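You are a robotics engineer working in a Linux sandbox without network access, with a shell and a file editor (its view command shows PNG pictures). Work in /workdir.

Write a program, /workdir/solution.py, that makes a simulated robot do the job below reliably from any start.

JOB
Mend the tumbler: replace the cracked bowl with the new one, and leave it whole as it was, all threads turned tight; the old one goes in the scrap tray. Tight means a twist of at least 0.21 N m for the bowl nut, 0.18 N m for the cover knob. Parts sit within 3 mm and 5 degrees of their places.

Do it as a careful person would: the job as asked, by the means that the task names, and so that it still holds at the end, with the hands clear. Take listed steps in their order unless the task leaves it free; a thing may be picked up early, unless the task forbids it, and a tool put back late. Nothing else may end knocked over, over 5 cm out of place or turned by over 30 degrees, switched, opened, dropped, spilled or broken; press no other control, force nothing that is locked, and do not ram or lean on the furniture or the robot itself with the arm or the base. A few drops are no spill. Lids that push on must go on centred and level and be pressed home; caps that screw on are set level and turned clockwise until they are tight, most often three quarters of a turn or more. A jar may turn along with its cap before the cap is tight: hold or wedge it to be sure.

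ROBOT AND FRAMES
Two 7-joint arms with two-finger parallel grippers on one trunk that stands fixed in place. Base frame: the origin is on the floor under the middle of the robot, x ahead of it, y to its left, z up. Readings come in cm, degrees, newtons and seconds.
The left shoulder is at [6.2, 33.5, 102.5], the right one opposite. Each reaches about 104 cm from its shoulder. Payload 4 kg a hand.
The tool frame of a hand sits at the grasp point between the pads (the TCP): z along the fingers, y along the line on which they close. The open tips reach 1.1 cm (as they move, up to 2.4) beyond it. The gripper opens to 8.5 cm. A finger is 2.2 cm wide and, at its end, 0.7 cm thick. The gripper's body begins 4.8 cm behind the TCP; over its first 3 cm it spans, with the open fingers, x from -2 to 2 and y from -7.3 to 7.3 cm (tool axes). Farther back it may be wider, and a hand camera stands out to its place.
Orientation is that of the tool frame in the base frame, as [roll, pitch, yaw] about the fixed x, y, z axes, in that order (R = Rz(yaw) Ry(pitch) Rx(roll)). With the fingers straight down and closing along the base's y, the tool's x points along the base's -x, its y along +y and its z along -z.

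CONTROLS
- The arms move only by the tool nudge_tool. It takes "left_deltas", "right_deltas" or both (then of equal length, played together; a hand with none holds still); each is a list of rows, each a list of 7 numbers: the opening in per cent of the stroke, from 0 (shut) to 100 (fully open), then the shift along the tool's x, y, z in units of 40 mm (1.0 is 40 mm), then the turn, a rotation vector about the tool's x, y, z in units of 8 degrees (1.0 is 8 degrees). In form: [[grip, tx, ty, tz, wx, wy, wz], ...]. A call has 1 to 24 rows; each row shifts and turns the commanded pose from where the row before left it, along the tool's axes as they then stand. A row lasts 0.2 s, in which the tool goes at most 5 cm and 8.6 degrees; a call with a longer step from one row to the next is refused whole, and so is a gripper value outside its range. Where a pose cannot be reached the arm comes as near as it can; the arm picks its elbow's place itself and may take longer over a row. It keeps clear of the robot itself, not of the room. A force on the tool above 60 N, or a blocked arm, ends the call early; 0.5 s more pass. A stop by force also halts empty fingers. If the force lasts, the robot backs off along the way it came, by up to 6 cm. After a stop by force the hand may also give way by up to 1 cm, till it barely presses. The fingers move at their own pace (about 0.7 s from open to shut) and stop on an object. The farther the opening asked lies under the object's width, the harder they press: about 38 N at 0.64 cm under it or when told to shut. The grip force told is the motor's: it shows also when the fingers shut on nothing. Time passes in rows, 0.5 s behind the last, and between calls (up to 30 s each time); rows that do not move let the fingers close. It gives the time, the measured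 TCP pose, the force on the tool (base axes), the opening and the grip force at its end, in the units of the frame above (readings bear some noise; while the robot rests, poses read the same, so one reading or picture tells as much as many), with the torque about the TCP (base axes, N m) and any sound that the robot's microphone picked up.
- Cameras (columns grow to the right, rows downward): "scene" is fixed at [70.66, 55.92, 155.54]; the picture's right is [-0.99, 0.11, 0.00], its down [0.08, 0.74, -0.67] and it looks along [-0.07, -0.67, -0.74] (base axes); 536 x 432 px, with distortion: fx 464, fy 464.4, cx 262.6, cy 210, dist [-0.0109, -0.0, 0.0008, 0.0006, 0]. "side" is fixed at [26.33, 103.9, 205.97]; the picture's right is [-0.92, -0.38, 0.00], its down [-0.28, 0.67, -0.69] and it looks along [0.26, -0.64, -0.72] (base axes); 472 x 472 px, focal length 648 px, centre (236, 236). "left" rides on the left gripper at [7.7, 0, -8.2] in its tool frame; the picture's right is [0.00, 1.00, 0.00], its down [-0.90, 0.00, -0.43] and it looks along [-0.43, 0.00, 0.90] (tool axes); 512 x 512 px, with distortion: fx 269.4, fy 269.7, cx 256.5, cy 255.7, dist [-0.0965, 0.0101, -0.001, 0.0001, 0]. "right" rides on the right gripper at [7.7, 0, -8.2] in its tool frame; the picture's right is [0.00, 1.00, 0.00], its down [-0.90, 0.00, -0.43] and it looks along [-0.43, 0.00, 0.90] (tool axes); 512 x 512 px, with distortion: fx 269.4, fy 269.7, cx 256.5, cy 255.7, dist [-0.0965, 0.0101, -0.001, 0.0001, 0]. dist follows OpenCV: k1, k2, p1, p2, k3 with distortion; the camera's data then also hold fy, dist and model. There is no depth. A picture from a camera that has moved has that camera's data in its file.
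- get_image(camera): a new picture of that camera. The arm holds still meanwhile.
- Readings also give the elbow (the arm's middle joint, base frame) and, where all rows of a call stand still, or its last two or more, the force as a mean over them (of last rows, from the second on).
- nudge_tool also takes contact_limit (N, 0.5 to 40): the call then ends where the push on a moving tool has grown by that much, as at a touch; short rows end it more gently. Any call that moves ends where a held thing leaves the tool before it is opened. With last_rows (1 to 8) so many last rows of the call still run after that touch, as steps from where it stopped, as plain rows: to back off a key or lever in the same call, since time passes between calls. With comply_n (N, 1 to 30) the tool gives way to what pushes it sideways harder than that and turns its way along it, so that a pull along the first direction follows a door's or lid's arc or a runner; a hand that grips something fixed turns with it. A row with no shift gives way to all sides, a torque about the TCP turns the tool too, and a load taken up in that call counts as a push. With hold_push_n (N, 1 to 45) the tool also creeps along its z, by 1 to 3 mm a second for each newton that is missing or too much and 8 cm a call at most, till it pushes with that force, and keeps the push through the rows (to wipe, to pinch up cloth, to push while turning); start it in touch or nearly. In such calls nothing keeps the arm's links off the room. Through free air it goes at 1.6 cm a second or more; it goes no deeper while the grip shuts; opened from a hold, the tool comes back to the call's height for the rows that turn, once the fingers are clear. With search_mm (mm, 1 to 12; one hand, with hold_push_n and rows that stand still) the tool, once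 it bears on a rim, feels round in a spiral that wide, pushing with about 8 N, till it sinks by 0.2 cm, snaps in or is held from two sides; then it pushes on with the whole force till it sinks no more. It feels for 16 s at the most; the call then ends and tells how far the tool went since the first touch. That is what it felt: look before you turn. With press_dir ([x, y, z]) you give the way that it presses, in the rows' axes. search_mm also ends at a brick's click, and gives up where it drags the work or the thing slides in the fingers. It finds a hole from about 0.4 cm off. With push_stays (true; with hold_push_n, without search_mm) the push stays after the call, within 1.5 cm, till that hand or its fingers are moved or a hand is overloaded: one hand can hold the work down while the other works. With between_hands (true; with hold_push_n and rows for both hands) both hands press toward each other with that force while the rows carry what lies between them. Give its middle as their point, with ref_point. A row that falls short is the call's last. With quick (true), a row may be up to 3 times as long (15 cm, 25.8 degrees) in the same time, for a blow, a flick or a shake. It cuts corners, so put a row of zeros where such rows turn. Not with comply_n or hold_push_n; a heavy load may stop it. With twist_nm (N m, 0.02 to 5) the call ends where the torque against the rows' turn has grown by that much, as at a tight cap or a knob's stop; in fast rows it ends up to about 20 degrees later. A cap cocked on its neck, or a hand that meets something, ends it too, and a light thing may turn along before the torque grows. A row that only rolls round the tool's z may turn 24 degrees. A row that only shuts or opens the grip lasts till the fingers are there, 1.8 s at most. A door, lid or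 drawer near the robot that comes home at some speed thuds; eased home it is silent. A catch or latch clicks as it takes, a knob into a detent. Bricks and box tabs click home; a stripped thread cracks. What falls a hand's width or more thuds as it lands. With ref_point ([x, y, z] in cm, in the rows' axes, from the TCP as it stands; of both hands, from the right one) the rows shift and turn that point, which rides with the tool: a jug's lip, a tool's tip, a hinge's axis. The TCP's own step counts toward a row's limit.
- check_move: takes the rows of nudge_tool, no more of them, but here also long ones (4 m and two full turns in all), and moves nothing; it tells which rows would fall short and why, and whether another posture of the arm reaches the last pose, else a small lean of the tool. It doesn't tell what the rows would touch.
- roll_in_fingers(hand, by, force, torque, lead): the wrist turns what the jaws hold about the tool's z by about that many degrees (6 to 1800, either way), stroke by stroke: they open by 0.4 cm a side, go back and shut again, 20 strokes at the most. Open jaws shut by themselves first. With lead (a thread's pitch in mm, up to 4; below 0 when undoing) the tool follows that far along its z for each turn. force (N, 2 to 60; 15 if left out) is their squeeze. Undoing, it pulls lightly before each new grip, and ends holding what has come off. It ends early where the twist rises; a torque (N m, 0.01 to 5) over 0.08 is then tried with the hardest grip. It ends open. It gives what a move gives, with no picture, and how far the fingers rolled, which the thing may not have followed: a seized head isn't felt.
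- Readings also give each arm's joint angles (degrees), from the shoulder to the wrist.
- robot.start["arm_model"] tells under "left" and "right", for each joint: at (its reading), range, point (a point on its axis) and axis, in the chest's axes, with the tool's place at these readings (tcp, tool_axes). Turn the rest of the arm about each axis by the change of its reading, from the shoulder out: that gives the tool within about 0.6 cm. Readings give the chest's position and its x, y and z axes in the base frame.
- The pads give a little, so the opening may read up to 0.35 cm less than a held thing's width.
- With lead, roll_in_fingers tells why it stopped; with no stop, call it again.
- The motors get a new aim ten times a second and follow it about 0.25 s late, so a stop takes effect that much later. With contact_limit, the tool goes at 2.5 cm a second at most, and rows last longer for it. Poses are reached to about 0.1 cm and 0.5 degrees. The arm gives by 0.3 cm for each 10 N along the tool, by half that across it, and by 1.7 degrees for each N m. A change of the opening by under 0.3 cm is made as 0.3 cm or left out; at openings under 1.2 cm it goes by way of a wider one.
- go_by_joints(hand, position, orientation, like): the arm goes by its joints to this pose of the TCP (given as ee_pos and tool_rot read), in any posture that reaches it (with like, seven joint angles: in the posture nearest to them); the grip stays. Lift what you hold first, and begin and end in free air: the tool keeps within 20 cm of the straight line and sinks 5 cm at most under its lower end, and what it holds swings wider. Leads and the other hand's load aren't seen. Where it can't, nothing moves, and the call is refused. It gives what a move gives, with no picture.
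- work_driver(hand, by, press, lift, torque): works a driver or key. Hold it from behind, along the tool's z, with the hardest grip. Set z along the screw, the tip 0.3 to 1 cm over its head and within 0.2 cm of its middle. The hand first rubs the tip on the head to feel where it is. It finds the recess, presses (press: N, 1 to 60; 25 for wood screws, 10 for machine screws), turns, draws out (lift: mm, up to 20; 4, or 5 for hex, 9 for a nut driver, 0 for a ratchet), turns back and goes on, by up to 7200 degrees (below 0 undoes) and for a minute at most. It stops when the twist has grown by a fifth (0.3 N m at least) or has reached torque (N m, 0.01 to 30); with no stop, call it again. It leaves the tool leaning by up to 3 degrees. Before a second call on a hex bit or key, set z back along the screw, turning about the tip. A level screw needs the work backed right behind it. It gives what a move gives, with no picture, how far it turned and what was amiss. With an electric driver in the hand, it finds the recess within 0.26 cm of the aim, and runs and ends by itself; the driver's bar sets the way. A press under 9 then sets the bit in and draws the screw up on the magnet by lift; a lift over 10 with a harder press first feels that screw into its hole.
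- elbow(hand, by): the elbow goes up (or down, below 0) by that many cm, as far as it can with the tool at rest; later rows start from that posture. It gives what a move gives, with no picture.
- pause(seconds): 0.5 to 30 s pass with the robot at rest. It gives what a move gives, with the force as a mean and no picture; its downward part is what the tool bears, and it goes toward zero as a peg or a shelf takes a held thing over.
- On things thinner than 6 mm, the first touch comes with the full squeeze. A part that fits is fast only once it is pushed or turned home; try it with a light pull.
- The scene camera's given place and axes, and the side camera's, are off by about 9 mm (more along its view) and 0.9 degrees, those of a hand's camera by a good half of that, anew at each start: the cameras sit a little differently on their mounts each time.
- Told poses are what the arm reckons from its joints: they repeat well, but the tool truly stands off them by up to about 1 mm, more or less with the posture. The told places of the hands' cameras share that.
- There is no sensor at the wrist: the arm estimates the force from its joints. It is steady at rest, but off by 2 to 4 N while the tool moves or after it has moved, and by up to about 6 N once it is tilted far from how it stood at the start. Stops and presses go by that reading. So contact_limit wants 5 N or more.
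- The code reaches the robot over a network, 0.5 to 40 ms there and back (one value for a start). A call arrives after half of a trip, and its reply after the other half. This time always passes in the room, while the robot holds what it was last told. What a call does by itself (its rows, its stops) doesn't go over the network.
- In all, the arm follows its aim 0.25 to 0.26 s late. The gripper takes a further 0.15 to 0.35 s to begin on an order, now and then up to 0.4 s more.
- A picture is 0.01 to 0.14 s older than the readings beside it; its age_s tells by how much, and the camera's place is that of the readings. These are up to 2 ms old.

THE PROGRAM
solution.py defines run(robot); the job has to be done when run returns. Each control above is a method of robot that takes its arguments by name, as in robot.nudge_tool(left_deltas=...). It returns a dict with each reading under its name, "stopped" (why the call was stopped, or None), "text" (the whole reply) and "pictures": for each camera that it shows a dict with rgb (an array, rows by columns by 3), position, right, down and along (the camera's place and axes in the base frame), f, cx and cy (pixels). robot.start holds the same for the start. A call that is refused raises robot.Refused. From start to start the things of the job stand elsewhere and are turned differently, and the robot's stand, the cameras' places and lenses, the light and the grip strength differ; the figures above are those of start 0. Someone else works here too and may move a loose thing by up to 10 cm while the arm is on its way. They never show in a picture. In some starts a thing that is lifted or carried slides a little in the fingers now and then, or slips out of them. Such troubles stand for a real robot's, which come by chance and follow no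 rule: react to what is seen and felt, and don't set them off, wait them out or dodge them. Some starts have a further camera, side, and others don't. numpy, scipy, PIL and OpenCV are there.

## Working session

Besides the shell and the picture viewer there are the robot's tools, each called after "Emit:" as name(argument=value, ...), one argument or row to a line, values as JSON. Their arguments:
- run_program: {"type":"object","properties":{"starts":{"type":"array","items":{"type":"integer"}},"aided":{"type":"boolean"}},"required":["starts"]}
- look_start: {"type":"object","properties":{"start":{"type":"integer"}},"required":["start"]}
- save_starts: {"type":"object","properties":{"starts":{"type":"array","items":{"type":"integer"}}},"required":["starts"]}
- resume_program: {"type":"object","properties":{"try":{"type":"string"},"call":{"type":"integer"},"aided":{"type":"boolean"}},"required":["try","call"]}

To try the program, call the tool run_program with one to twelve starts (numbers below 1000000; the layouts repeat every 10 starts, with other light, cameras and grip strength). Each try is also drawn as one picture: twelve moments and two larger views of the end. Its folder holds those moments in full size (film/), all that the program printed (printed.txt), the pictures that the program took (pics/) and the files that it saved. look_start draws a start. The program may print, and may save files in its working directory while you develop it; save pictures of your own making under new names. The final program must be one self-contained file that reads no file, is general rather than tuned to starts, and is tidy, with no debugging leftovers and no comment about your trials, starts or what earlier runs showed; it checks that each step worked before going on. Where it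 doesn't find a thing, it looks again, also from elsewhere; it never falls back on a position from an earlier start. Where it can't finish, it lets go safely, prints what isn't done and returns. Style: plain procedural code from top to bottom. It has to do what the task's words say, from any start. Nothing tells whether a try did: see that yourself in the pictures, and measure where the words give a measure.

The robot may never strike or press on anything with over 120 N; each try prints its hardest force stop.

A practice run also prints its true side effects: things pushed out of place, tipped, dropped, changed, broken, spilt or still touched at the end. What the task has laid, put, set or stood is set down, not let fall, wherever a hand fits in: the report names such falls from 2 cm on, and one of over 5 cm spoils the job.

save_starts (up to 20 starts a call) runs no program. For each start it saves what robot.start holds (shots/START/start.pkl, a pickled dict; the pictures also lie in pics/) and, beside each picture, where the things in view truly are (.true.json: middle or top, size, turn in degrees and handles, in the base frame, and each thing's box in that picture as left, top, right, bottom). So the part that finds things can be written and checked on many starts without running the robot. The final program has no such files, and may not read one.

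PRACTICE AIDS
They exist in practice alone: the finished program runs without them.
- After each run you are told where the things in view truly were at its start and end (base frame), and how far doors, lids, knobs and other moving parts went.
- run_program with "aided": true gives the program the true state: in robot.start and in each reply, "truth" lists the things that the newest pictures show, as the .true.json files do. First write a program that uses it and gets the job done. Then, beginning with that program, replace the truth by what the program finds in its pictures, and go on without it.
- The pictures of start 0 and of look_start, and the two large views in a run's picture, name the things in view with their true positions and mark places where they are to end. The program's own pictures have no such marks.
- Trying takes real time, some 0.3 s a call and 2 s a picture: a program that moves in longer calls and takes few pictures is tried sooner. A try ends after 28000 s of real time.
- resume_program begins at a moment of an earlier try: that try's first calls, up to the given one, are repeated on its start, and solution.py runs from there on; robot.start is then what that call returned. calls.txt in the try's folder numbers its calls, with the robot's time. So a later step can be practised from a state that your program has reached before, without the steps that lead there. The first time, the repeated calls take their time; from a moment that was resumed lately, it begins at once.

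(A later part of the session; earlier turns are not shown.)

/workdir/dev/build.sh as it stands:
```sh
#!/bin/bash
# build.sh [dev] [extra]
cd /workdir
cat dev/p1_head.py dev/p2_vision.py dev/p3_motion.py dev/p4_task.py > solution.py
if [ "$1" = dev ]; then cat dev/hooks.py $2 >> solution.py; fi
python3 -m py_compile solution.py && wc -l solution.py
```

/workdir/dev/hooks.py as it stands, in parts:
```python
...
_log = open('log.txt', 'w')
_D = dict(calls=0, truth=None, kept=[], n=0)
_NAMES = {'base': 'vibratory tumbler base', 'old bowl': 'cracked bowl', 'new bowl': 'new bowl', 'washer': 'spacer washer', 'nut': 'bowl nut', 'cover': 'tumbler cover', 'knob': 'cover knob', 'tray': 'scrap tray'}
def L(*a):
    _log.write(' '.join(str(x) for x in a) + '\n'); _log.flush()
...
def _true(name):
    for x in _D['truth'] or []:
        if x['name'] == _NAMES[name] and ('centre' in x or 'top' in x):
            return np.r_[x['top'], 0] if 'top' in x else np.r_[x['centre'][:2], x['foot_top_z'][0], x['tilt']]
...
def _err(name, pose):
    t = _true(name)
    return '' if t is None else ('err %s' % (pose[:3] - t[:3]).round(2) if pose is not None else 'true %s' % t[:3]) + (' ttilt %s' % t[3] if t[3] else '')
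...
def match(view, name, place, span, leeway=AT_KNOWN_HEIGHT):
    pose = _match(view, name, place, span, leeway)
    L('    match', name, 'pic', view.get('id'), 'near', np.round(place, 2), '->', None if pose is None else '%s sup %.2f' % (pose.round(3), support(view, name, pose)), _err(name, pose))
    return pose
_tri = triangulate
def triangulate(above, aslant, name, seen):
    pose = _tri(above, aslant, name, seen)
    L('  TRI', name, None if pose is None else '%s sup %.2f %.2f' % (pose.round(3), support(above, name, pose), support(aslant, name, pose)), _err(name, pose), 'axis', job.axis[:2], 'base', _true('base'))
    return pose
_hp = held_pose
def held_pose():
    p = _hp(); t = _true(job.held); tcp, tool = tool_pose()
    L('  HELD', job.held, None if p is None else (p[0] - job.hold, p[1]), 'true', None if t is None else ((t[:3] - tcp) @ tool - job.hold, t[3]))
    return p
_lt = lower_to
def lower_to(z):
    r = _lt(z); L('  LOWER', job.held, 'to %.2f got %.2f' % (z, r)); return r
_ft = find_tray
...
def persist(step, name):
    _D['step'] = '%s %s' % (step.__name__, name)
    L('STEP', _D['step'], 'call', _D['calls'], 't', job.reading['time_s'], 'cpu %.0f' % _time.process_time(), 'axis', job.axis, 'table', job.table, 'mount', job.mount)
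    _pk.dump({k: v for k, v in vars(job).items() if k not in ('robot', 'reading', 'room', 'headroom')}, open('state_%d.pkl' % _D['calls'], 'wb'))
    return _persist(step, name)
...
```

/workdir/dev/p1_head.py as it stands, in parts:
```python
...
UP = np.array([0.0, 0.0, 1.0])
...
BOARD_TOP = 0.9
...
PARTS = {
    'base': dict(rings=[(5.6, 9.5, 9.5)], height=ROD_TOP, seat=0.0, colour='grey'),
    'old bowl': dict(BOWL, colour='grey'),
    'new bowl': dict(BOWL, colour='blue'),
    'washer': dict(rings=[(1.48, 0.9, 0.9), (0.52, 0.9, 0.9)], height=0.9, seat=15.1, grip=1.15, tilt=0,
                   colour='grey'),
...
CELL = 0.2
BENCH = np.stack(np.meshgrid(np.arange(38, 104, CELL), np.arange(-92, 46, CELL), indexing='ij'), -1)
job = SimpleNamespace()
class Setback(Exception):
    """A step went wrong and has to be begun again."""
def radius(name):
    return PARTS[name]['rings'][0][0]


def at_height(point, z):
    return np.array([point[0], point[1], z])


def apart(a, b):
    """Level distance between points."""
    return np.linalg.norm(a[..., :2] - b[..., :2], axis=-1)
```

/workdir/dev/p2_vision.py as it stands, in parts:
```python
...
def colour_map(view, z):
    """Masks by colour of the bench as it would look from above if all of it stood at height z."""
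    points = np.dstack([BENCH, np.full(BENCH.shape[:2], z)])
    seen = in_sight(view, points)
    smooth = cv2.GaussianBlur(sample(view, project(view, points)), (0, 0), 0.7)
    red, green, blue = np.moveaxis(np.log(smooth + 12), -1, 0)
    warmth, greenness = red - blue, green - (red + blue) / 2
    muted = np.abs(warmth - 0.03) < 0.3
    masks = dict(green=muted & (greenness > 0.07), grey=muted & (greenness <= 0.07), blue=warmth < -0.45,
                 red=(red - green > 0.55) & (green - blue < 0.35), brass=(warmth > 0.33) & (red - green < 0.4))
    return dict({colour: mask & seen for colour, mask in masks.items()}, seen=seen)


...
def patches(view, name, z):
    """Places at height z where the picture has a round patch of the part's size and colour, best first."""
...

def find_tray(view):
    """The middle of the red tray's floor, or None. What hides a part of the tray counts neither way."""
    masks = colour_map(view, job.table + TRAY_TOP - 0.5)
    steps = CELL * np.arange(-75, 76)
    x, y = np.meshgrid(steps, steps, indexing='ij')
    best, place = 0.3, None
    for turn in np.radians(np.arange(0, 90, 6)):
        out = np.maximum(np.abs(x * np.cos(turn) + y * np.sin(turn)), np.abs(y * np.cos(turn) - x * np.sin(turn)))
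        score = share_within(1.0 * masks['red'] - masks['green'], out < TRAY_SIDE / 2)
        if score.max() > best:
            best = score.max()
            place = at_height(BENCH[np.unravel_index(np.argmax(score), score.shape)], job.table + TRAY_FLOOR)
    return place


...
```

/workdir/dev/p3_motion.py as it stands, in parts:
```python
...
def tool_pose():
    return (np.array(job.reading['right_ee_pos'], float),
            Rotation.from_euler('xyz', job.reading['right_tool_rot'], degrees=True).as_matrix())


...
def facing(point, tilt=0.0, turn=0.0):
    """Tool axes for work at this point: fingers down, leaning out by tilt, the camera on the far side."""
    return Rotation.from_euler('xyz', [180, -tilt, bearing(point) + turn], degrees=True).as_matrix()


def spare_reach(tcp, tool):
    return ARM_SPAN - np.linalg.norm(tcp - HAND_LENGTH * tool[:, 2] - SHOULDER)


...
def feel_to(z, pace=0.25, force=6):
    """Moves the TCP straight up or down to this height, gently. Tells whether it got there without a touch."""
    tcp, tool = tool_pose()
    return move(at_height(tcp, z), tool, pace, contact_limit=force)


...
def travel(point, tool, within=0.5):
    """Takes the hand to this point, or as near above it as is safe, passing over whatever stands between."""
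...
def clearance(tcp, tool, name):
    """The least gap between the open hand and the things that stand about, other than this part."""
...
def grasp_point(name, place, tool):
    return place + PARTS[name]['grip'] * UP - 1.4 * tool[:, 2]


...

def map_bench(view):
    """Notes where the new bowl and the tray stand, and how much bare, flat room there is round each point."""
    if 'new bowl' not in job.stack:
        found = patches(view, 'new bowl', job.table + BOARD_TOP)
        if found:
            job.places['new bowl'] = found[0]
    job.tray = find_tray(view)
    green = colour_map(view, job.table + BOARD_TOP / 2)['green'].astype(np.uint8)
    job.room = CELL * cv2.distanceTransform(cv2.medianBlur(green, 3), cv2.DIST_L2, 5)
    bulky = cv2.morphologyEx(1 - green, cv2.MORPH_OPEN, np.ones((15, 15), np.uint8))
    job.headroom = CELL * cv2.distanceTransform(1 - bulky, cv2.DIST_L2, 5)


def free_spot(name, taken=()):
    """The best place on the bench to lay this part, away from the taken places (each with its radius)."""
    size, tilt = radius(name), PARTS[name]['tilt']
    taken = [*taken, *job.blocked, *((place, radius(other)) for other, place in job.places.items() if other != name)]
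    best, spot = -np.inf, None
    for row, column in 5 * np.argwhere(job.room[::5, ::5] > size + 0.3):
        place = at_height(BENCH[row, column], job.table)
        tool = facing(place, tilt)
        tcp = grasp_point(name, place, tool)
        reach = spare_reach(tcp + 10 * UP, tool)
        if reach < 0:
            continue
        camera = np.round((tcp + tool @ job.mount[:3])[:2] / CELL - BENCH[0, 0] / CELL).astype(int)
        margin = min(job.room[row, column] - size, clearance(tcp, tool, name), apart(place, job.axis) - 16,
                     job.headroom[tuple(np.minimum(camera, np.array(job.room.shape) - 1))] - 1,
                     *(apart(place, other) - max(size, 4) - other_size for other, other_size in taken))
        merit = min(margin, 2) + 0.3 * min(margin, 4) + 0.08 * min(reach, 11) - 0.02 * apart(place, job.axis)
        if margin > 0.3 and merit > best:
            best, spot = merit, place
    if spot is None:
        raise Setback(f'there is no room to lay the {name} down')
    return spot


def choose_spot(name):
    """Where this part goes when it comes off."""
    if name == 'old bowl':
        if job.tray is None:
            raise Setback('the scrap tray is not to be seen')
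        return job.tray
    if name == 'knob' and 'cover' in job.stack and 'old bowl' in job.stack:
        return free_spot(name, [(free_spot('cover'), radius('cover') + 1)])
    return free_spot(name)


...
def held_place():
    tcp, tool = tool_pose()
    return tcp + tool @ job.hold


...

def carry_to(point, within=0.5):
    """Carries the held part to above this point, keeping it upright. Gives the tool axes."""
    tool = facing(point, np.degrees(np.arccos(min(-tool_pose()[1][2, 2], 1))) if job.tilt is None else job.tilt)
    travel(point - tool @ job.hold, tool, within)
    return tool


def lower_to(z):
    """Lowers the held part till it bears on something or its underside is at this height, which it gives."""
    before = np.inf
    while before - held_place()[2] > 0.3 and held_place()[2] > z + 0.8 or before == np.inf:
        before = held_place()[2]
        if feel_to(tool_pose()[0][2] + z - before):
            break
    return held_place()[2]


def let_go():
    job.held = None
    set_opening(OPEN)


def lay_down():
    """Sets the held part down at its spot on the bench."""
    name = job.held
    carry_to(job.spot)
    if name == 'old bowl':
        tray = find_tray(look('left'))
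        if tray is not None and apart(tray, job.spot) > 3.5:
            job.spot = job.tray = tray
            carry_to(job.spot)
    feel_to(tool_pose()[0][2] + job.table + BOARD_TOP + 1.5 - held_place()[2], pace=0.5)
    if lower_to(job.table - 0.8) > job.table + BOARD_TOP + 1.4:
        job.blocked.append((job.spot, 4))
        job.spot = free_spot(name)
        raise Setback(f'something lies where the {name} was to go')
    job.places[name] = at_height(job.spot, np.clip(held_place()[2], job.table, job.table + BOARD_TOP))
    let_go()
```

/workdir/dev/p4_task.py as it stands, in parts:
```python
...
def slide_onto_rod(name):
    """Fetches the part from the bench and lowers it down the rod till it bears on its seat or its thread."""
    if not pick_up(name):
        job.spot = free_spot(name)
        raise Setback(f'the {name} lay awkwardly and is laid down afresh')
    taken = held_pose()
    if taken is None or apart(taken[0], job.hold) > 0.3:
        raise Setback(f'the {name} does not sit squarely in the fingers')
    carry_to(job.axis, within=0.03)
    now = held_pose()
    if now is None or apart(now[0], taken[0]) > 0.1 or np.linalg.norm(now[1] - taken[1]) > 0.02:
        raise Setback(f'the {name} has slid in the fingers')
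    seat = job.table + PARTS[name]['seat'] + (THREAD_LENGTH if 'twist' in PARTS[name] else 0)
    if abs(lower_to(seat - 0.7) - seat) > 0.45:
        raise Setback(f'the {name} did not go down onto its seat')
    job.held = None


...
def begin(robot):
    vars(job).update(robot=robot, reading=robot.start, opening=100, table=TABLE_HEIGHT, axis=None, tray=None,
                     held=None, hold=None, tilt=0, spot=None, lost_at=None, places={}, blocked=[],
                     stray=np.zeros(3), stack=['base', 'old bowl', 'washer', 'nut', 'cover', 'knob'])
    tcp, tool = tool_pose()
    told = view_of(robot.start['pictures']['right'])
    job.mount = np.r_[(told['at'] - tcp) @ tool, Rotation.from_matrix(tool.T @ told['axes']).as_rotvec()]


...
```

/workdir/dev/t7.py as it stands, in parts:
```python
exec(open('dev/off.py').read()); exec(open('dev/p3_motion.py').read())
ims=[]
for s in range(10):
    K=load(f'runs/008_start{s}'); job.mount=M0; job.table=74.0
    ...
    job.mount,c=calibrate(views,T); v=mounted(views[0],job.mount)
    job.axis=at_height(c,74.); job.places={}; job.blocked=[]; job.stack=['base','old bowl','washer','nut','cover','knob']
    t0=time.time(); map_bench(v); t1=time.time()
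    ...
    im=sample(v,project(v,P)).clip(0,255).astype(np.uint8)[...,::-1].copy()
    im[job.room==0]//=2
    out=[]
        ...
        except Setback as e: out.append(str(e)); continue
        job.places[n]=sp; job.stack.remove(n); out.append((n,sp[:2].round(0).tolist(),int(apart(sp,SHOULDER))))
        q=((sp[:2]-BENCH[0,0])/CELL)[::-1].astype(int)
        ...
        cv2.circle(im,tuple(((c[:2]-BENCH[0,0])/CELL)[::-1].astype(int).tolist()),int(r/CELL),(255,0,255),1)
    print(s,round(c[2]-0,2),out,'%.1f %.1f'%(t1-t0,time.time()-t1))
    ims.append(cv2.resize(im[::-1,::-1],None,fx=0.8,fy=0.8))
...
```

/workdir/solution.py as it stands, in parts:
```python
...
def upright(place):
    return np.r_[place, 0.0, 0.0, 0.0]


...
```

View /workdir/v/a.png

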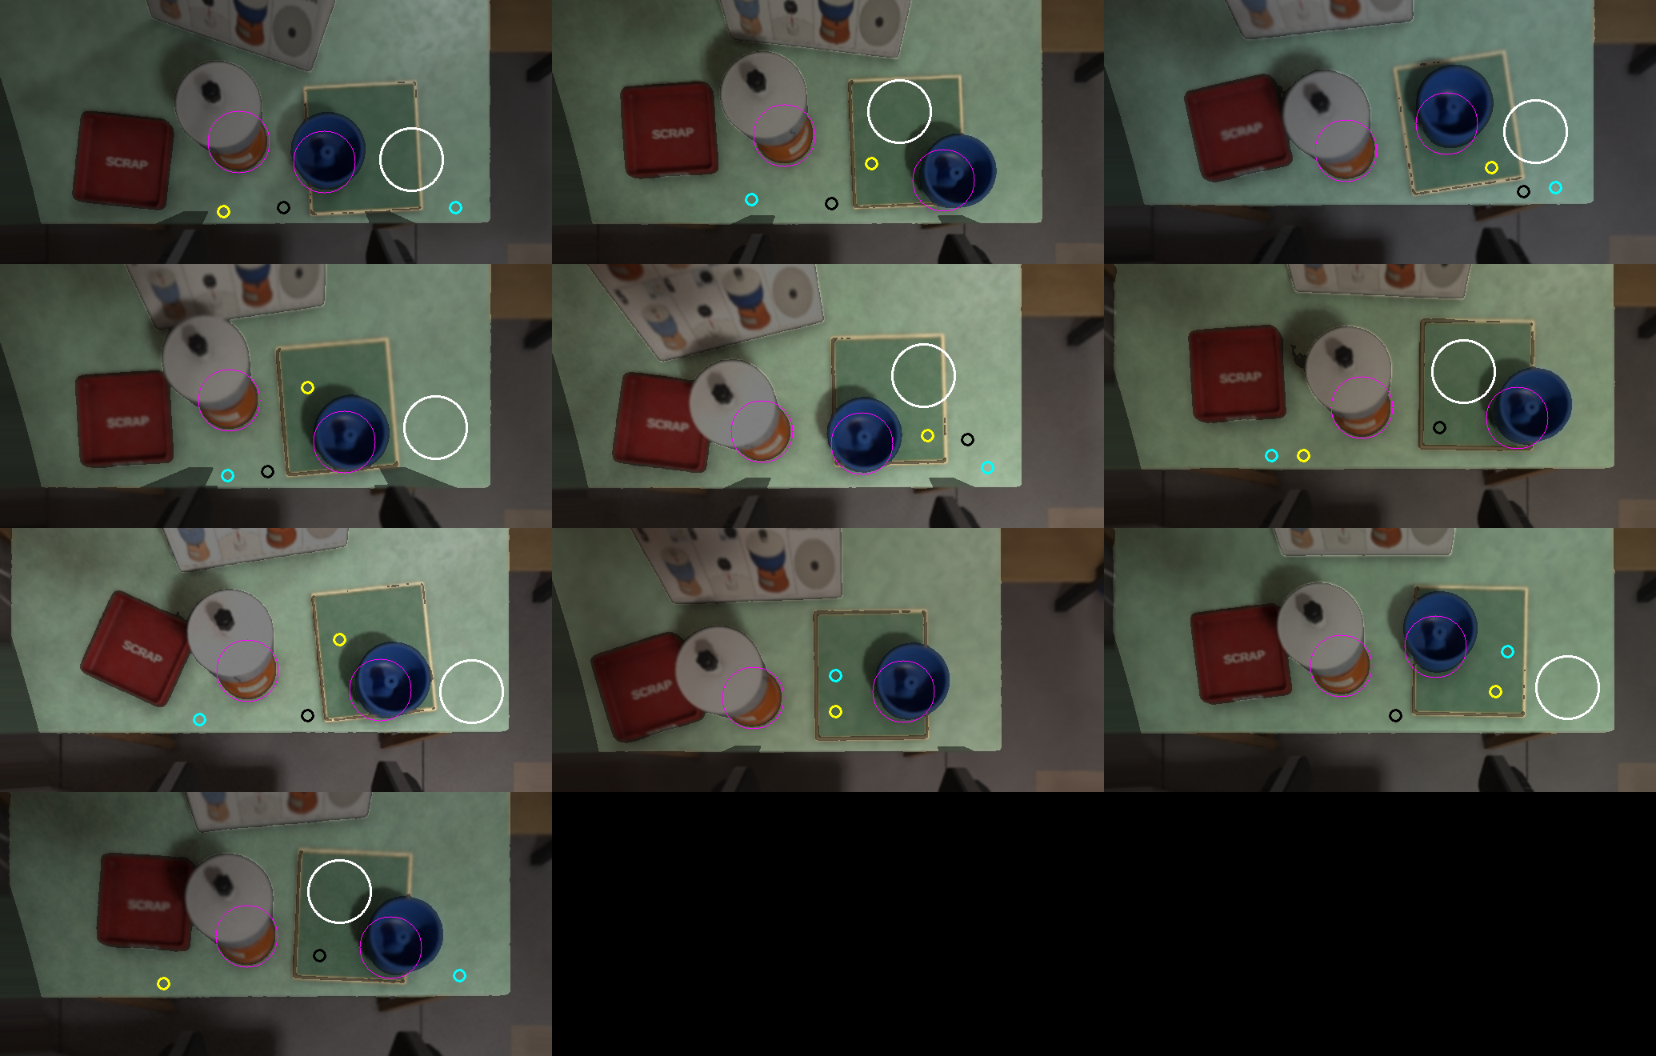

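```bash
cd /workdir; python3 - <<'E'
p=open('dev/p2_vision.py').read()
p=p.replace("""    return dict({colour: mask & seen for colour, mask in masks.items()}, seen=seen)
""","""    return dict({colour: mask & seen for colour, mask in masks.items()}, warmth=warmth, greenness=greenness)
""")
p=p.replace('''def find_tray(view):''','''def distance_inside(mask):
    return CELL * cv2.distanceTransform(mask.astype(np.uint8), cv2.DIST_L2, 5)


def find_board(colours):
    """For each point of the bench, how far it lies inside the parts board: the greenest large field."""
    plain = colours['green'] & (colours['warmth'] < np.median(colours['warmth'][colours['green']]) + 0.12)
    count, labels = cv2.connectedComponents((distance_inside(plain) > 1.5).astype(np.uint8))
    fields = [labels == label for label in range(1, count) if 150 < CELL ** 2 * np.sum(labels == label) < 900]
    board = np.zeros(plain.shape, np.uint8)
    if fields:
        field = max(fields, key=lambda mask: colours['greenness'][mask].mean())
        middle, sides, turn = cv2.minAreaRect(cv2.findNonZero(field.astype(np.uint8)))
        corners = cv2.boxPoints((middle, tuple(side + 2 * 2.5 / CELL for side in sides), turn))
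        cv2.fillConvexPoly(board, np.round(corners).astype(np.int32), 1)
    return distance_inside(board) - distance_inside(1 - board)


def find_tray(view):''')
open('dev/p2_vision.py','w').write(p)
p=open('dev/p3_motion.py').read()
a=p.index("def map_bench("); b=p.index("def choose_spot(")
p=p[:a]+'''def map_bench(view):
    """Notes where the new bowl, the tray and the board are, and how much bare room lies round each point."""
    if 'new bowl' not in job.stack:
        found = patches(view, 'new bowl', job.table + BOARD_TOP)
        if found:
            job.places['new bowl'] = found[0]
    job.tray = find_tray(view)
    colours = colour_map(view, job.table + BOARD_TOP)
    if job.board is None:
        job.board = find_board(colours)
    behind_bowl = distance_inside(~colours['blue']) < 0.8
    bare = colours['green'] | behind_bowl | (np.abs(job.board) < 1.8)
    job.room = distance_inside(cv2.medianBlur(bare.astype(np.uint8), 5))


def cell_of(point):
    cell = np.round((point[:2] - BENCH[0, 0]) / CELL).astype(int)
    return tuple(np.clip(cell, 0, np.array(BENCH.shape[:2]) - 1))


def free_spot(name, taken=()):
    """The best place on the bench to lay this part, away from the taken places (each with its radius)."""
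    size, tilt = radius(name), PARTS[name]['tilt']
    taken = [*taken, *job.blocked, *((place, radius(other)) for other, place in job.places.items() if other != name)]
    level = np.maximum(job.board - min(size, 3.0) - 1, -job.board - size - 0.5)
    best, spot = -np.inf, None
    for cell in map(tuple, 5 * np.argwhere(np.minimum(job.room - size, level)[::5, ::5] > 0)):
        place = at_height(BENCH[cell], job.table + BOARD_TOP * (job.board[cell] > 0))
        tool = facing(place, tilt)
        tcp = grasp_point(name, place, tool)
        reach = spare_reach(tcp + 10 * UP, tool)
        if reach < 0:
            continue
        margin = min(job.room[cell] - size, level[cell], clearance(tcp, tool, name), apart(place, job.axis) - 17,
                     job.room[cell_of(tcp + tool @ job.mount[:3])] - 2,
                     *(apart(place, other) - max(size, 4) - other_size for other, other_size in taken))
        merit = (min(margin, 1.5) + 0.3 * min(margin, 3) + 0.08 * min(reach, 11) + 0.15 * min(job.room[cell], 9)
                 + 0.5 * (job.board[cell] > 0) - 0.015 * apart(place, job.axis))
        if margin > 0 and merit > best:
            best, spot = merit, place
    if spot is None:
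        raise Setback(f'there is no room to lay the {name} down')
    return spot


'''+p[b:]
open('dev/p3_motion.py','w').write(p)
p=open('dev/p4_task.py').read()
p=p.replace("axis=None, tray=None,","axis=None, tray=None, board=None,")
open('dev/p4_task.py','w').write(p)
p=open('dev/t7.py').read()
p=p.replace("job.blocked=[];","job.blocked=[]; job.board=None;").replace("im[job.room==0]//=2","im[job.room==0]//=2; im[np.abs(job.board)<0.25]=(0,0,255)").replace("for s in range(10)","for s in [*range(10),17,19]").replace("round(c[2]-0,2),","").replace("job.stack.remove(n);","job.stack.remove(n); job.room=np.minimum(job.room,np.maximum(apart(BENCH,sp)-radius(n),0));")
open('dev/t7.py','w').write(p)
E
sed -i "s/('robot', 'reading', 'room', 'headroom')/('robot', 'reading')/" dev/hooks.py; python3 dev/t7.py
```

```text
0 [('knob', [74.0, -46.0], 68), ('cover', [60.0, -53.0], 57), ('nut', [52.0, -25.0], 46), ('washer', [57.0, -68.0], 61)] 1.6 2.5
1 [('knob', [56.0, -25.0], 50), ('cover', [69.0, -36.0], 62), ('nut', [73.0, -52.0], 69), ('washer', [56.0, -68.0], 60)] 1.5 2.7
2 [('knob', [61.0, -34.0], 54), ('cover', [63.0, -53.0], 60), ('nut', [60.0, -68.0], 63), ('washer', [68.0, -67.0], 70)] 1.1 1.2
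3 [('knob', [61.0, -58.0], 60), ('cover', [76.0, -31.0], 69), ('nut', [72.0, -47.0], 67), ('washer', [57.0, -67.0], 60)] 1.1 2.2
4 [('knob', [73.0, -29.0], 66), ('cover', [72.0, -45.0], 66), ('nut', [60.0, -58.0], 59), ('washer', [54.0, -63.0], 56)] 1.2 1.6
5 [('knob', [61.0, -73.0], 67), ('cover', [72.0, -40.0], 66), ('nut', [55.0, 2.0], 60), ('washer', [56.0, -5.0], 57)] 1.1 1.2
6 [('knob', [62.0, -68.0], 65), ('cover', [80.0, -40.0], 74), ('nut', [57.0, -31.0], 50), ('washer', [56.0, -72.0], 62)] 1.1 1.3
7 [('knob', [56.0, -25.0], 50), ('cover', [71.0, -26.0], 65), ('nut', [57.0, -58.0], 56), ('washer', [69.0, -57.0], 67)] 1.5 2.2
8 [('knob', [61.0, -35.0], 54), ('cover', [65.0, -53.0], 61), ('nut', [56.0, -27.0], 50), ('washer', [62.0, -70.0], 66)] 1.5 2.4
9 [('knob', [62.0, -69.0], 66), ('cover', [73.0, -35.0], 66), ('nut', [55.0, 2.0], 60), ('washer', [56.0, 11.0], 66)] 1.5 2.4
17 [('knob', [56.0, -25.0], 50), ('cover', [71.0, -26.0], 65), ('nut', [60.0, -58.0], 59), ('washer', [70.0, -56.0], 67)] 1.5 1.9
19 [('knob', [76.0, -41.0], 70), ('cover', [63.0, -34.0], 56), ('nut', [62.0, -69.0], 66), ('washer', [76.0, -33.0], 69)] 1.1 2.0
```

View /workdir/v/a.png

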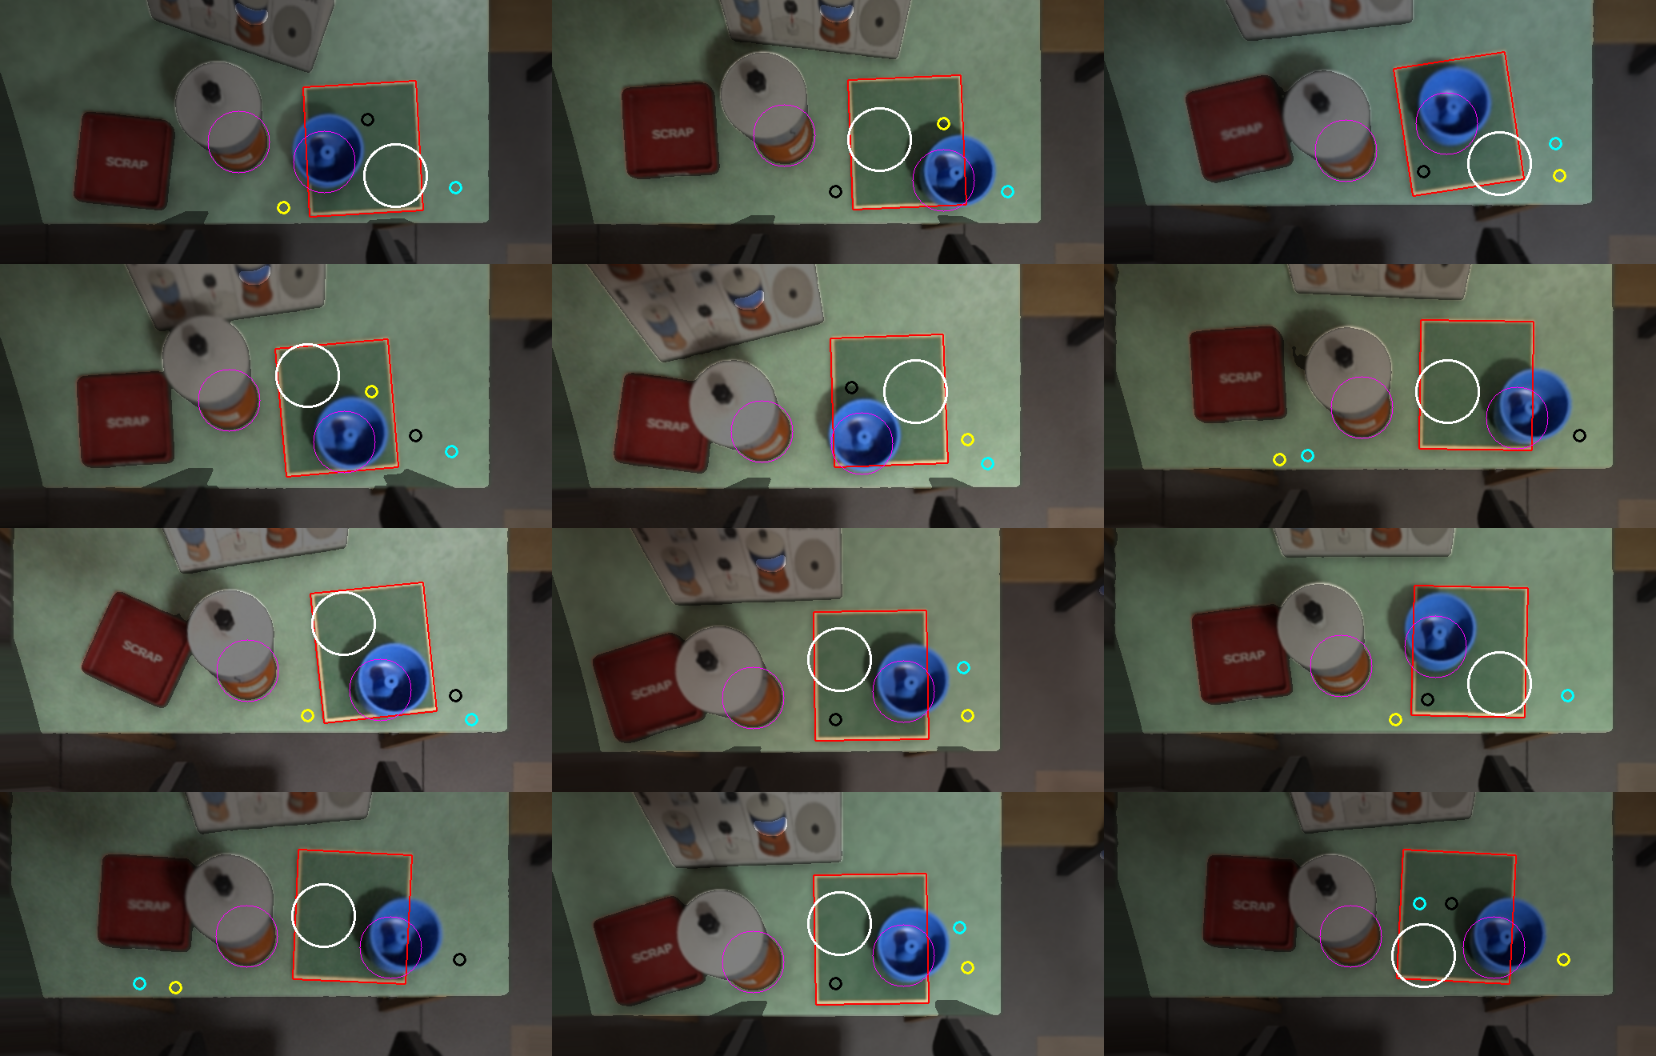

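```bash
cd /workdir; python3 - <<'E'
p=open('dev/p3_motion.py').read()
a=p.index("def carry_to("); b=p.index("def let_go(")
p=p[:a]+'''def carry_to(point, within=0.5):
    """Carries the held part to above this point, keeping it upright."""
    tool = facing(point, job.tilt)
    travel(point - tool @ job.hold, tool, within)


def lower_onto(level, beyond=0.7):
    """Lowers the held part till it bears on something. Gives how far above the expected level that is."""
    above = np.inf
    while True:
        before = above
        feel_to(tool_pose()[0][2] + level - beyond - held_place()[2])
        above = held_place()[2] - level
        if above < 0.45 or before - above < 0.3:
            return above


'''+p[b:]
p=p.replace("""    feel_to(tool_pose()[0][2] + job.table + BOARD_TOP + 1.5 - held_place()[2], pace=0.5)
    if lower_to(job.table - 0.8) > job.table + BOARD_TOP + 1.4:""","""    feel_to(tool_pose()[0][2] + job.spot[2] + 1.5 - held_place()[2], pace=0.5)
    if lower_onto(job.spot[2], beyond=BOARD_TOP + 0.7) > 1.5:""")
open('dev/p3_motion.py','w').write(p)
p=open('dev/p4_task.py').read()
p=p.replace("if abs(lower_to(seat - 0.7) - seat) > 0.45:","if abs(lower_onto(seat)) > 0.45:").replace("lower_to(job.table - 0.8)","lower_onto(job.table)")
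open('dev/p4_task.py','w').write(p)
p=open('dev/hooks.py').read()
p=p.replace("""_lt = lower_to
def lower_to(z):
    r = _lt(z); L('  LOWER', job.held, 'to %.2f got %.2f' % (z, r)); return r""","""_lt = lower_onto
def lower_onto(z, **kw):
    r = _lt(z, **kw); L('  LOWER', job.held, 'onto %.2f above %.2f' % (z, r)); return r""")
p=p.replace("""_err(name, pose))
    return pose
_tri""","""_err(name, pose))
    t = _true(name)
    if FALLBACK and pose is None and t is not None and apart(t, place) < span and abs(t[2] - place[2]) < 0.6:
        L('    FALLBACK match', name); return upright(t[:3])
    return pose
_tri""")
p=p.replace("""'base', _true('base'))
""","""'base', _true('base'))
    t = _true(name)
    if FALLBACK and pose is None and t is not None and apart(t, seen) < 0.5:
        L('    FALLBACK tri', name); return upright(t[:3])
""")
p=p.replace("_D = dict(calls","FALLBACK = True\n_D = dict(calls")
open('dev/hooks.py','w').write(p)
E
dev/build.sh dev; python3 -m pyflakes solution.py 2>/dev/null | head
```

```text
1074 solution.py
```

Emit:
run_program(
  starts=[20,21,22,23],
  aided=true,
)

```text
start 20: the program ran to its end; ended at 2186 s after 1637 calls; force stops 0; side effects: none; picture: runs/009_start20/film.png
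truly, at the start (base frame, cm): vibratory tumbler base middle [68.4, -13.6, 84.3], turned -85.0 degrees; new bowl middle [63.5, -35.1, 78.4], turned -175.0 degrees; tumbler cover middle [68.4, -13.6, 91.7], turned -85.0 degrees; cover knob middle [68.4, -13.6, 94.4], turned -85.0 degrees; cracked bowl middle [68.4, -13.6, 87.0], turned -85.0 degrees; scrap tray top [63.1, 14.2, 74.4], turned -96.0 degrees; scrap tray middle [63.1, 14.2, 75.3], turned -96.0 degrees
truly, at the end (base frame, cm): vibratory tumbler base middle [68.1, -13.5, 84.3], turned -86.0 degrees; new bowl middle [68.2, -13.5, 87.0], turned -156.0 degrees; spacer washer middle [68.1, -13.4, 89.5], turned -85.0 degrees; tumbler cover middle [68.2, -13.6, 91.7], turned -85.0 degrees; bowl nut middle [68.1, -13.5, 90.7], turned -40.0 degrees; cover knob middle [68.1, -13.5, 94.4], turned 160.0 degrees; cracked bowl middle [63.3, 14.2, 77.9], turned -63.0 degrees; scrap tray top [63.1, 14.2, 74.4], turned -96.0 degrees
[153 s] Setback: the hand met something on its way.
[156 s] Setback: the hand met something on its way.
[159 s] Setback: the hand met something on its way.
[162 s] Setback: the hand met something on its way.
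[165 s] Setback: the hand met something on its way.
[1453 s] Setback: the nut does not get tight.
[1667 s] The nut is tight: 0.36 N m.
[2163 s] The knob is tight: 0.28 N m.
[2180 s] The tumbler is mended and the cracked bowl is in the tray.

start 21: the program ran to its end; ended at 1401 s after 919 calls; force stops 0; side effects: none; picture: runs/009_start21/film.png
truly, at the start (base frame, cm): vibratory tumbler base middle [70.2, -12.2, 84.3], turned -34.0 degrees; new bowl middle [58.8, -52.4, 78.4], turned 60.0 degrees; tumbler cover middle [70.2, -12.2, 91.7], turned -34.0 degrees; cover knob middle [70.2, -12.2, 94.4], turned -34.0 degrees; cracked bowl middle [70.2, -12.2, 87.0], turned -34.0 degrees; scrap tray top [70.6, 15.6, 74.4], turned -86.0 degrees; tumbler parts board middle [68.2, -42.9, 74.4], turned -88.0 degrees
truly, at the end (base frame, cm): vibratory tumbler base middle [70.2, -12.2, 84.3], turned -34.0 degrees; new bowl middle [70.1, -12.2, 87.0], turned 98.0 degrees; spacer washer middle [70.2, -12.2, 89.5], turned -36.0 degrees; tumbler cover middle [70.1, -12.1, 91.7], turned -34.0 degrees; bowl nut middle [70.2, -12.2, 90.7], turned 11.0 degrees; cover knob middle [56.1, -25.1, 74.9], turned 50.0 degrees; cracked bowl middle [70.8, 15.4, 77.9], turned -15.0 degrees; scrap tray top [70.6, 15.6, 74.4], turned -86.0 degrees
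[1132 s] The nut is tight: 0.33 N m.
[1195 s] Setback: the knob has slid in the fingers.
[1231 s] Setback: the knob has slid in the fingers.
[1268 s] Setback: the knob has slid in the fingers.
[1307 s] Setback: the knob has slid in the fingers.
[1344 s] Setback: the knob has slid in the fingers.
[1381 s] Setback: the knob has slid in the fingers.
[1393 s] Not done: screw the knob tight; check that the cracked bowl is still in the tray.

start 22: the program ran to its end; ended at 3457 s after 2894 calls; force stops 0; side effects: none; picture: runs/009_start22/film.png
truly, at the start (base frame, cm): vibratory tumbler base middle [66.4, -14.6, 84.3], turned -105.0 degrees; new bowl middle [73.7, -40.1, 78.4], turned 81.0 degrees; tumbler cover middle [66.4, -14.6, 91.7], turned -105.0 degrees; cover knob middle [66.4, -14.6, 94.4], turned -105.0 degrees; cracked bowl middle [66.4, -14.6, 87.0], turned -105.0 degrees; scrap tray top [71.1, 11.3, 74.4], turned -77.0 degrees
truly, at the end (base frame, cm): vibratory tumbler base middle [66.4, -14.6, 84.3], turned -106.0 degrees; new bowl middle [66.5, -14.5, 87.0], turned 103.0 degrees; spacer washer middle [66.5, -14.5, 89.5], turned -78.0 degrees; tumbler cover middle [66.4, -14.4, 93.5], turned -107.0 degrees; bowl nut middle [66.4, -14.6, 90.7], turned -89.0 degrees; cover knob middle [62.1, -34.1, 75.8], turned -32.0 degrees; cracked bowl middle [71.4, 11.3, 77.9], turned -87.0 degrees; scrap tray top [71.1, 11.3, 74.4], turned -77.0 degrees
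[1121 s] Setback: the nut does not get tight.
[2030 s] Setback: the nut does not get tight.
[2982 s] Setback: the nut does not get tight.
[3274 s] The nut is tight: 0.32 N m.
[3302 s] Setback: the cover slipped out of the fingers.
[3333 s] Setback: the cover could not be made out clearly.
[3360 s] Setback: the cover could not be made out clearly.
[3390 s] Setback: the cover could not be made out clearly.
[3421 s] Setback: the cover could not be made out clearly.
[3450 s] Setback: the cover could not be made out clearly.
[3450 s] Not done: put on the cover; screw the knob tight; check that the cracked bowl is still in the tray.

start 23: the program ran to its end; ended at 1916 s after 1382 calls; force stops 0; side effects: none; picture: runs/009_start23/film.png
truly, at the start (base frame, cm): vibratory tumbler base middle [69.8, -11.2, 84.3], turned -93.0 degrees; new bowl middle [59.2, -40.1, 78.4], turned 66.0 degrees; tumbler cover middle [69.8, -11.2, 91.7], turned -93.0 degrees; cover knob middle [69.8, -11.2, 94.4], turned -93.0 degrees; cracked bowl middle [69.8, -11.2, 87.0], turned -93.0 degrees; scrap tray top [64.3, 13.9, 74.4], turned -86.0 degrees; scrap tray middle [64.3, 13.9, 75.3], turned -86.0 degrees
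truly, at the end (base frame, cm): vibratory tumbler base middle [69.9, -11.2, 84.3], turned -94.0 degrees; new bowl middle [69.8, -11.2, 87.0], turned 91.0 degrees; spacer washer middle [69.8, -11.2, 89.5], turned -94.0 degrees; tumbler cover middle [69.9, -11.2, 91.7], turned -93.0 degrees; bowl nut middle [69.9, -11.2, 90.7], turned -54.0 degrees; cover knob middle [59.8, -59.3, 74.9], turned -55.0 degrees; cracked bowl middle [64.5, 13.8, 77.9], turned -73.0 degrees; scrap tray top [64.3, 13.9, 74.4], turned -86.0 degrees
[1170 s] Setback: the nut does not get tight.
[1626 s] The nut is tight: 0.32 N m.
[1695 s] Setback: the knob has slid in the fingers.
[1735 s] Setback: the knob has slid in the fingers.
[1774 s] Setback: the knob has slid in the fingers.
[1815 s] Setback: the knob has slid in the fingers.
[1855 s] Setback: the knob has slid in the fingers.
[1895 s] Setback: the knob has slid in the fingers.
[1907 s] Not done: screw the knob tight; check that the cracked bowl is still in the tray.
```

```bash
cd /workdir; for s in 20 21 22 23; do echo == $s; grep -E "^STEP|^##|FALLBACK|REFUSED" runs/009_start$s/log.txt | cut -c1-110 | head -50; done
```

```text
== 20
STEP find_tumbler cover call 0 t 0.0 cpu 2 axis None table 74.0 mount [ 7.701  0.003 -8.227 -0.347 -0.347  1.5
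STEP take_off knob call 16 t 35.0 cpu 4 axis [ 68.469 -13.66   74.101] table 74.10053864043046 mount [ 7.108 -
## [66] Setback: the hand met something on its way.
## [69] Setback: the hand met something on its way.
## [72] Setback: the hand met something on its way.
## [75] Setback: the hand met something on its way.
## [78] Setback: the hand met something on its way.
STEP take_off cover call 136 t 297.9 cpu 11 axis [ 68.158 -13.501  74.101] table 74.10053864043046 mount [ 7.1
STEP take_off nut call 156 t 332.5 cpu 12 axis [ 68.158 -13.501  74.101] table 74.10053864043046 mount [ 7.108
STEP take_off washer call 215 t 478.0 cpu 14 axis [ 68.158 -13.501  74.101] table 74.10053864043046 mount [ 7.
STEP take_off old bowl call 235 t 514.7 cpu 15 axis [ 68.158 -13.501  74.101] table 74.10053864043046 mount [ 
STEP scrap old bowl call 256 t 556.4 cpu 18 axis [ 68.158 -13.501  74.101] table 74.10053864043046 mount [ 7.1
STEP put_on new bowl call 265 t 572.4 cpu 20 axis [ 68.158 -13.501  74.101] table 74.10053864043046 mount [ 7.
STEP put_on washer call 294 t 617.7 cpu 21 axis [ 68.158 -13.501  74.101] table 74.10053864043046 mount [ 7.10
STEP put_on nut call 322 t 660.9 cpu 22 axis [ 68.158 -13.501  74.101] table 74.10053864043046 mount [ 7.108 -
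## [1013] Setback: the nut does not get tight.
## [1216] The nut is tight: 0.36 N m.
STEP put_on cover call 1222 t 1674.2 cpu 25 axis [ 68.156 -13.531  74.101] table 74.10053864043046 mount [ 7.1
STEP put_on knob call 1248 t 1708.5 cpu 26 axis [ 68.156 -13.531  74.101] table 74.10053864043046 mount [ 7.10
## [1623] The knob is tight: 0.28 N m.
STEP scrap old bowl call 1629 t 2169.9 cpu 29 axis [ 68.156 -13.531  74.101] table 74.10053864043046 mount [ 7
## [1635] The tumbler is mended and the cracked bowl is in the tray.
STEP <lambda> None call 1635 t 2180.5 cpu 30 axis [ 68.156 -13.531  74.101] table 74.10053864043046 mount [ 7.
== 21
STEP find_tumbler cover call 0 t 0.0 cpu 2 axis None table 74.0 mount [ 7.67   0.027 -8.2   -0.35  -0.348  1.5
STEP take_off knob call 17 t 36.7 cpu 5 axis [ 70.153 -12.082  73.91 ] table 73.91034284352371 mount [ 7.79   
STEP take_off cover call 77 t 185.5 cpu 8 axis [ 70.153 -12.082  73.91 ] table 73.91034284352371 mount [ 7.79 
STEP take_off nut call 98 t 221.2 cpu 10 axis [ 70.153 -12.082  73.91 ] table 73.91034284352371 mount [ 7.79  
STEP take_off washer call 157 t 368.8 cpu 12 axis [ 70.153 -12.082  73.91 ] table 73.91034284352371 mount [ 7.
STEP take_off old bowl call 176 t 405.1 cpu 14 axis [ 70.153 -12.082  73.91 ] table 73.91034284352371 mount [ 
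STEP scrap old bowl call 196 t 446.4 cpu 17 axis [ 70.153 -12.082  73.91 ] table 73.91034284352371 mount [ 7.7
STEP put_on new bowl call 205 t 462.4 cpu 18 axis [ 70.153 -12.082  73.91 ] table 73.91034284352371 mount [ 7.
STEP put_on washer call 232 t 507.9 cpu 19 axis [ 70.153 -12.082  73.91 ] table 73.91034284352371 mount [ 7.79
STEP put_on nut call 261 t 547.7 cpu 20 axis [ 70.153 -12.082  73.91 ] table 73.91034284352371 mount [ 7.79   
## [736] The nut is tight: 0.33 N m.
STEP put_on cover call 742 t 1139.4 cpu 22 axis [ 70.062 -12.121  73.91 ] table 73.91034284352371 mount [ 7.79
STEP put_on knob call 765 t 1170.5 cpu 23 axis [ 70.062 -12.121  73.91 ] table 73.91034284352371 mount [ 7.79 
    FALLBACK match knob
## [785] Setback: the knob has slid in the fingers.
## [810] Setback: the knob has slid in the fingers.
## [835] Setback: the knob has slid in the fingers.
    FALLBACK match knob
## [861] Setback: the knob has slid in the fingers.
## [886] Setback: the knob has slid in the fingers.
## [911] Setback: the knob has slid in the fingers.
## [916] Not done: screw the knob tight; check that the cracked bowl is still in the tray.
STEP <lambda> None call 916 t 1393.4 cpu 27 axis [ 70.062 -12.121  73.91 ] table 73.91034284352371 mount [ 7.7
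== 22
STEP find_tumbler cover call 0 t 0.0 cpu 2 axis None table 74.0 mount [ 7.68  -0.06  -8.23  -0.351 -0.349  1.5
STEP take_off knob call 16 t 34.1 cpu 4 axis [ 66.451 -14.562  74.009] table 74.00880693687998 mount [ 7.273 -
STEP take_off cover call 74 t 173.1 cpu 7 axis [ 66.451 -14.562  74.009] table 74.00880693687998 mount [ 7.273
STEP take_off nut call 95 t 208.8 cpu 9 axis [ 66.451 -14.562  74.009] table 74.00880693687998 mount [ 7.273 -
STEP take_off washer call 153 t 354.1 cpu 11 axis [ 66.451 -14.562  74.009] table 74.00880693687998 mount [ 7.
STEP take_off old bowl call 173 t 392.5 cpu 12 axis [ 66.451 -14.562  74.009] table 74.00880693687998 mount [ 
STEP scrap old bowl call 195 t 436.5 cpu 15 axis [ 66.451 -14.562  74.009] table 74.00880693687998 mount [ 7.2
STEP put_on new bowl call 204 t 452.5 cpu 16 axis [ 66.451 -14.562  74.009] table 74.00880693687998 mount [ 7.
STEP put_on washer call 233 t 498.5 cpu 18 axis [ 66.451 -14.562  74.009] table 74.00880693687998 mount [ 7.27
STEP put_on nut call 261 t 536.1 cpu 18 axis [ 66.451 -14.562  74.009] table 74.00880693687998 mount [ 7.273 -
## [732] Setback: the nut does not get tight.
## [1573] Setback: the nut does not get tight.
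## [2461] Setback: the nut does not get tight.
## [2733] The nut is tight: 0.32 N m.
STEP put_on cover call 2739 t 3281.1 cpu 27 axis [ 66.435 -14.555  74.009] table 74.00880693687998 mount [ 7.2
## [2754] Setback: the cover slipped out of the fingers.
    FALLBACK match new bowl
## [2780] Setback: the cover could not be made out clearly.
## [2805] Setback: the cover could not be made out clearly.
## [2834] Setback: the cover could not be made out clearly.
## [2862] Setback: the cover could not be made out clearly.
## [2891] Setback: the cover could not be made out clearly.
## [2891] Not done: put on the cover; screw the knob tight; check that the cracked bowl is still in the tray.
STEP <lambda> None call 2891 t 3450.7 cpu 62 axis [ 66.435 -14.555  74.009] table 74.00880693687998 mount [ 7.
== 23
STEP find_tumbler cover call 0 t 0.0 cpu 2 axis None table 74.0 mount [ 7.66  -0.01  -8.23  -0.348 -0.348  1.5
STEP take_off knob call 16 t 37.0 cpu 4 axis [ 69.811 -11.185  73.991] table 73.99087652334478 mount [ 7.528 -
STEP take_off cover call 72 t 182.2 cpu 8 axis [ 69.811 -11.185  73.991] table 73.99087652334478 mount [ 7.528
STEP take_off nut call 93 t 218.0 cpu 10 axis [ 69.811 -11.185  73.991] table 73.99087652334478 mount [ 7.528 
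STEP take_off washer call 152 t 366.7 cpu 12 axis [ 69.811 -11.185  73.991] table 73.99087652334478 mount [ 7.
STEP take_off old bowl call 169 t 402.9 cpu 14 axis [ 69.811 -11.185  73.991] table 73.99087652334478 mount [ 
STEP scrap old bowl call 190 t 446.4 cpu 16 axis [ 69.811 -11.185  73.991] table 73.99087652334478 mount [ 7.5
STEP put_on new bowl call 198 t 461.8 cpu 18 axis [ 69.811 -11.185  73.991] table 73.99087652334478 mount [ 7.
STEP put_on washer call 228 t 509.8 cpu 19 axis [ 69.811 -11.185  73.991] table 73.99087652334478 mount [ 7.52
STEP put_on nut call 257 t 552.7 cpu 20 axis [ 69.811 -11.185  73.991] table 73.99087652334478 mount [ 7.528 -
## [768] Setback: the nut does not get tight.
## [1196] The nut is tight: 0.32 N m.
STEP put_on cover call 1202 t 1633.7 cpu 23 axis [ 69.807 -11.198  73.991] table 73.99087652334478 mount [ 7.5
STEP put_on knob call 1228 t 1666.4 cpu 25 axis [ 69.807 -11.198  73.991] table 73.99087652334478 mount [ 7.52
## [1249] Setback: the knob has slid in the fingers.
## [1274] Setback: the knob has slid in the fingers.
    FALLBACK match knob
## [1299] Setback: the knob has slid in the fingers.
## [1324] Setback: the knob has slid in the fingers.
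## [1349] Setback: the knob has slid in the fingers.
## [1374] Setback: the knob has slid in the fingers.
## [1379] Not done: screw the knob tight; check that the cracked bowl is still in the tray.
STEP <lambda> None call 1379 t 1907.5 cpu 29 axis [ 69.807 -11.198  73.991] table 73.99087652334478 mount [ 7.
```

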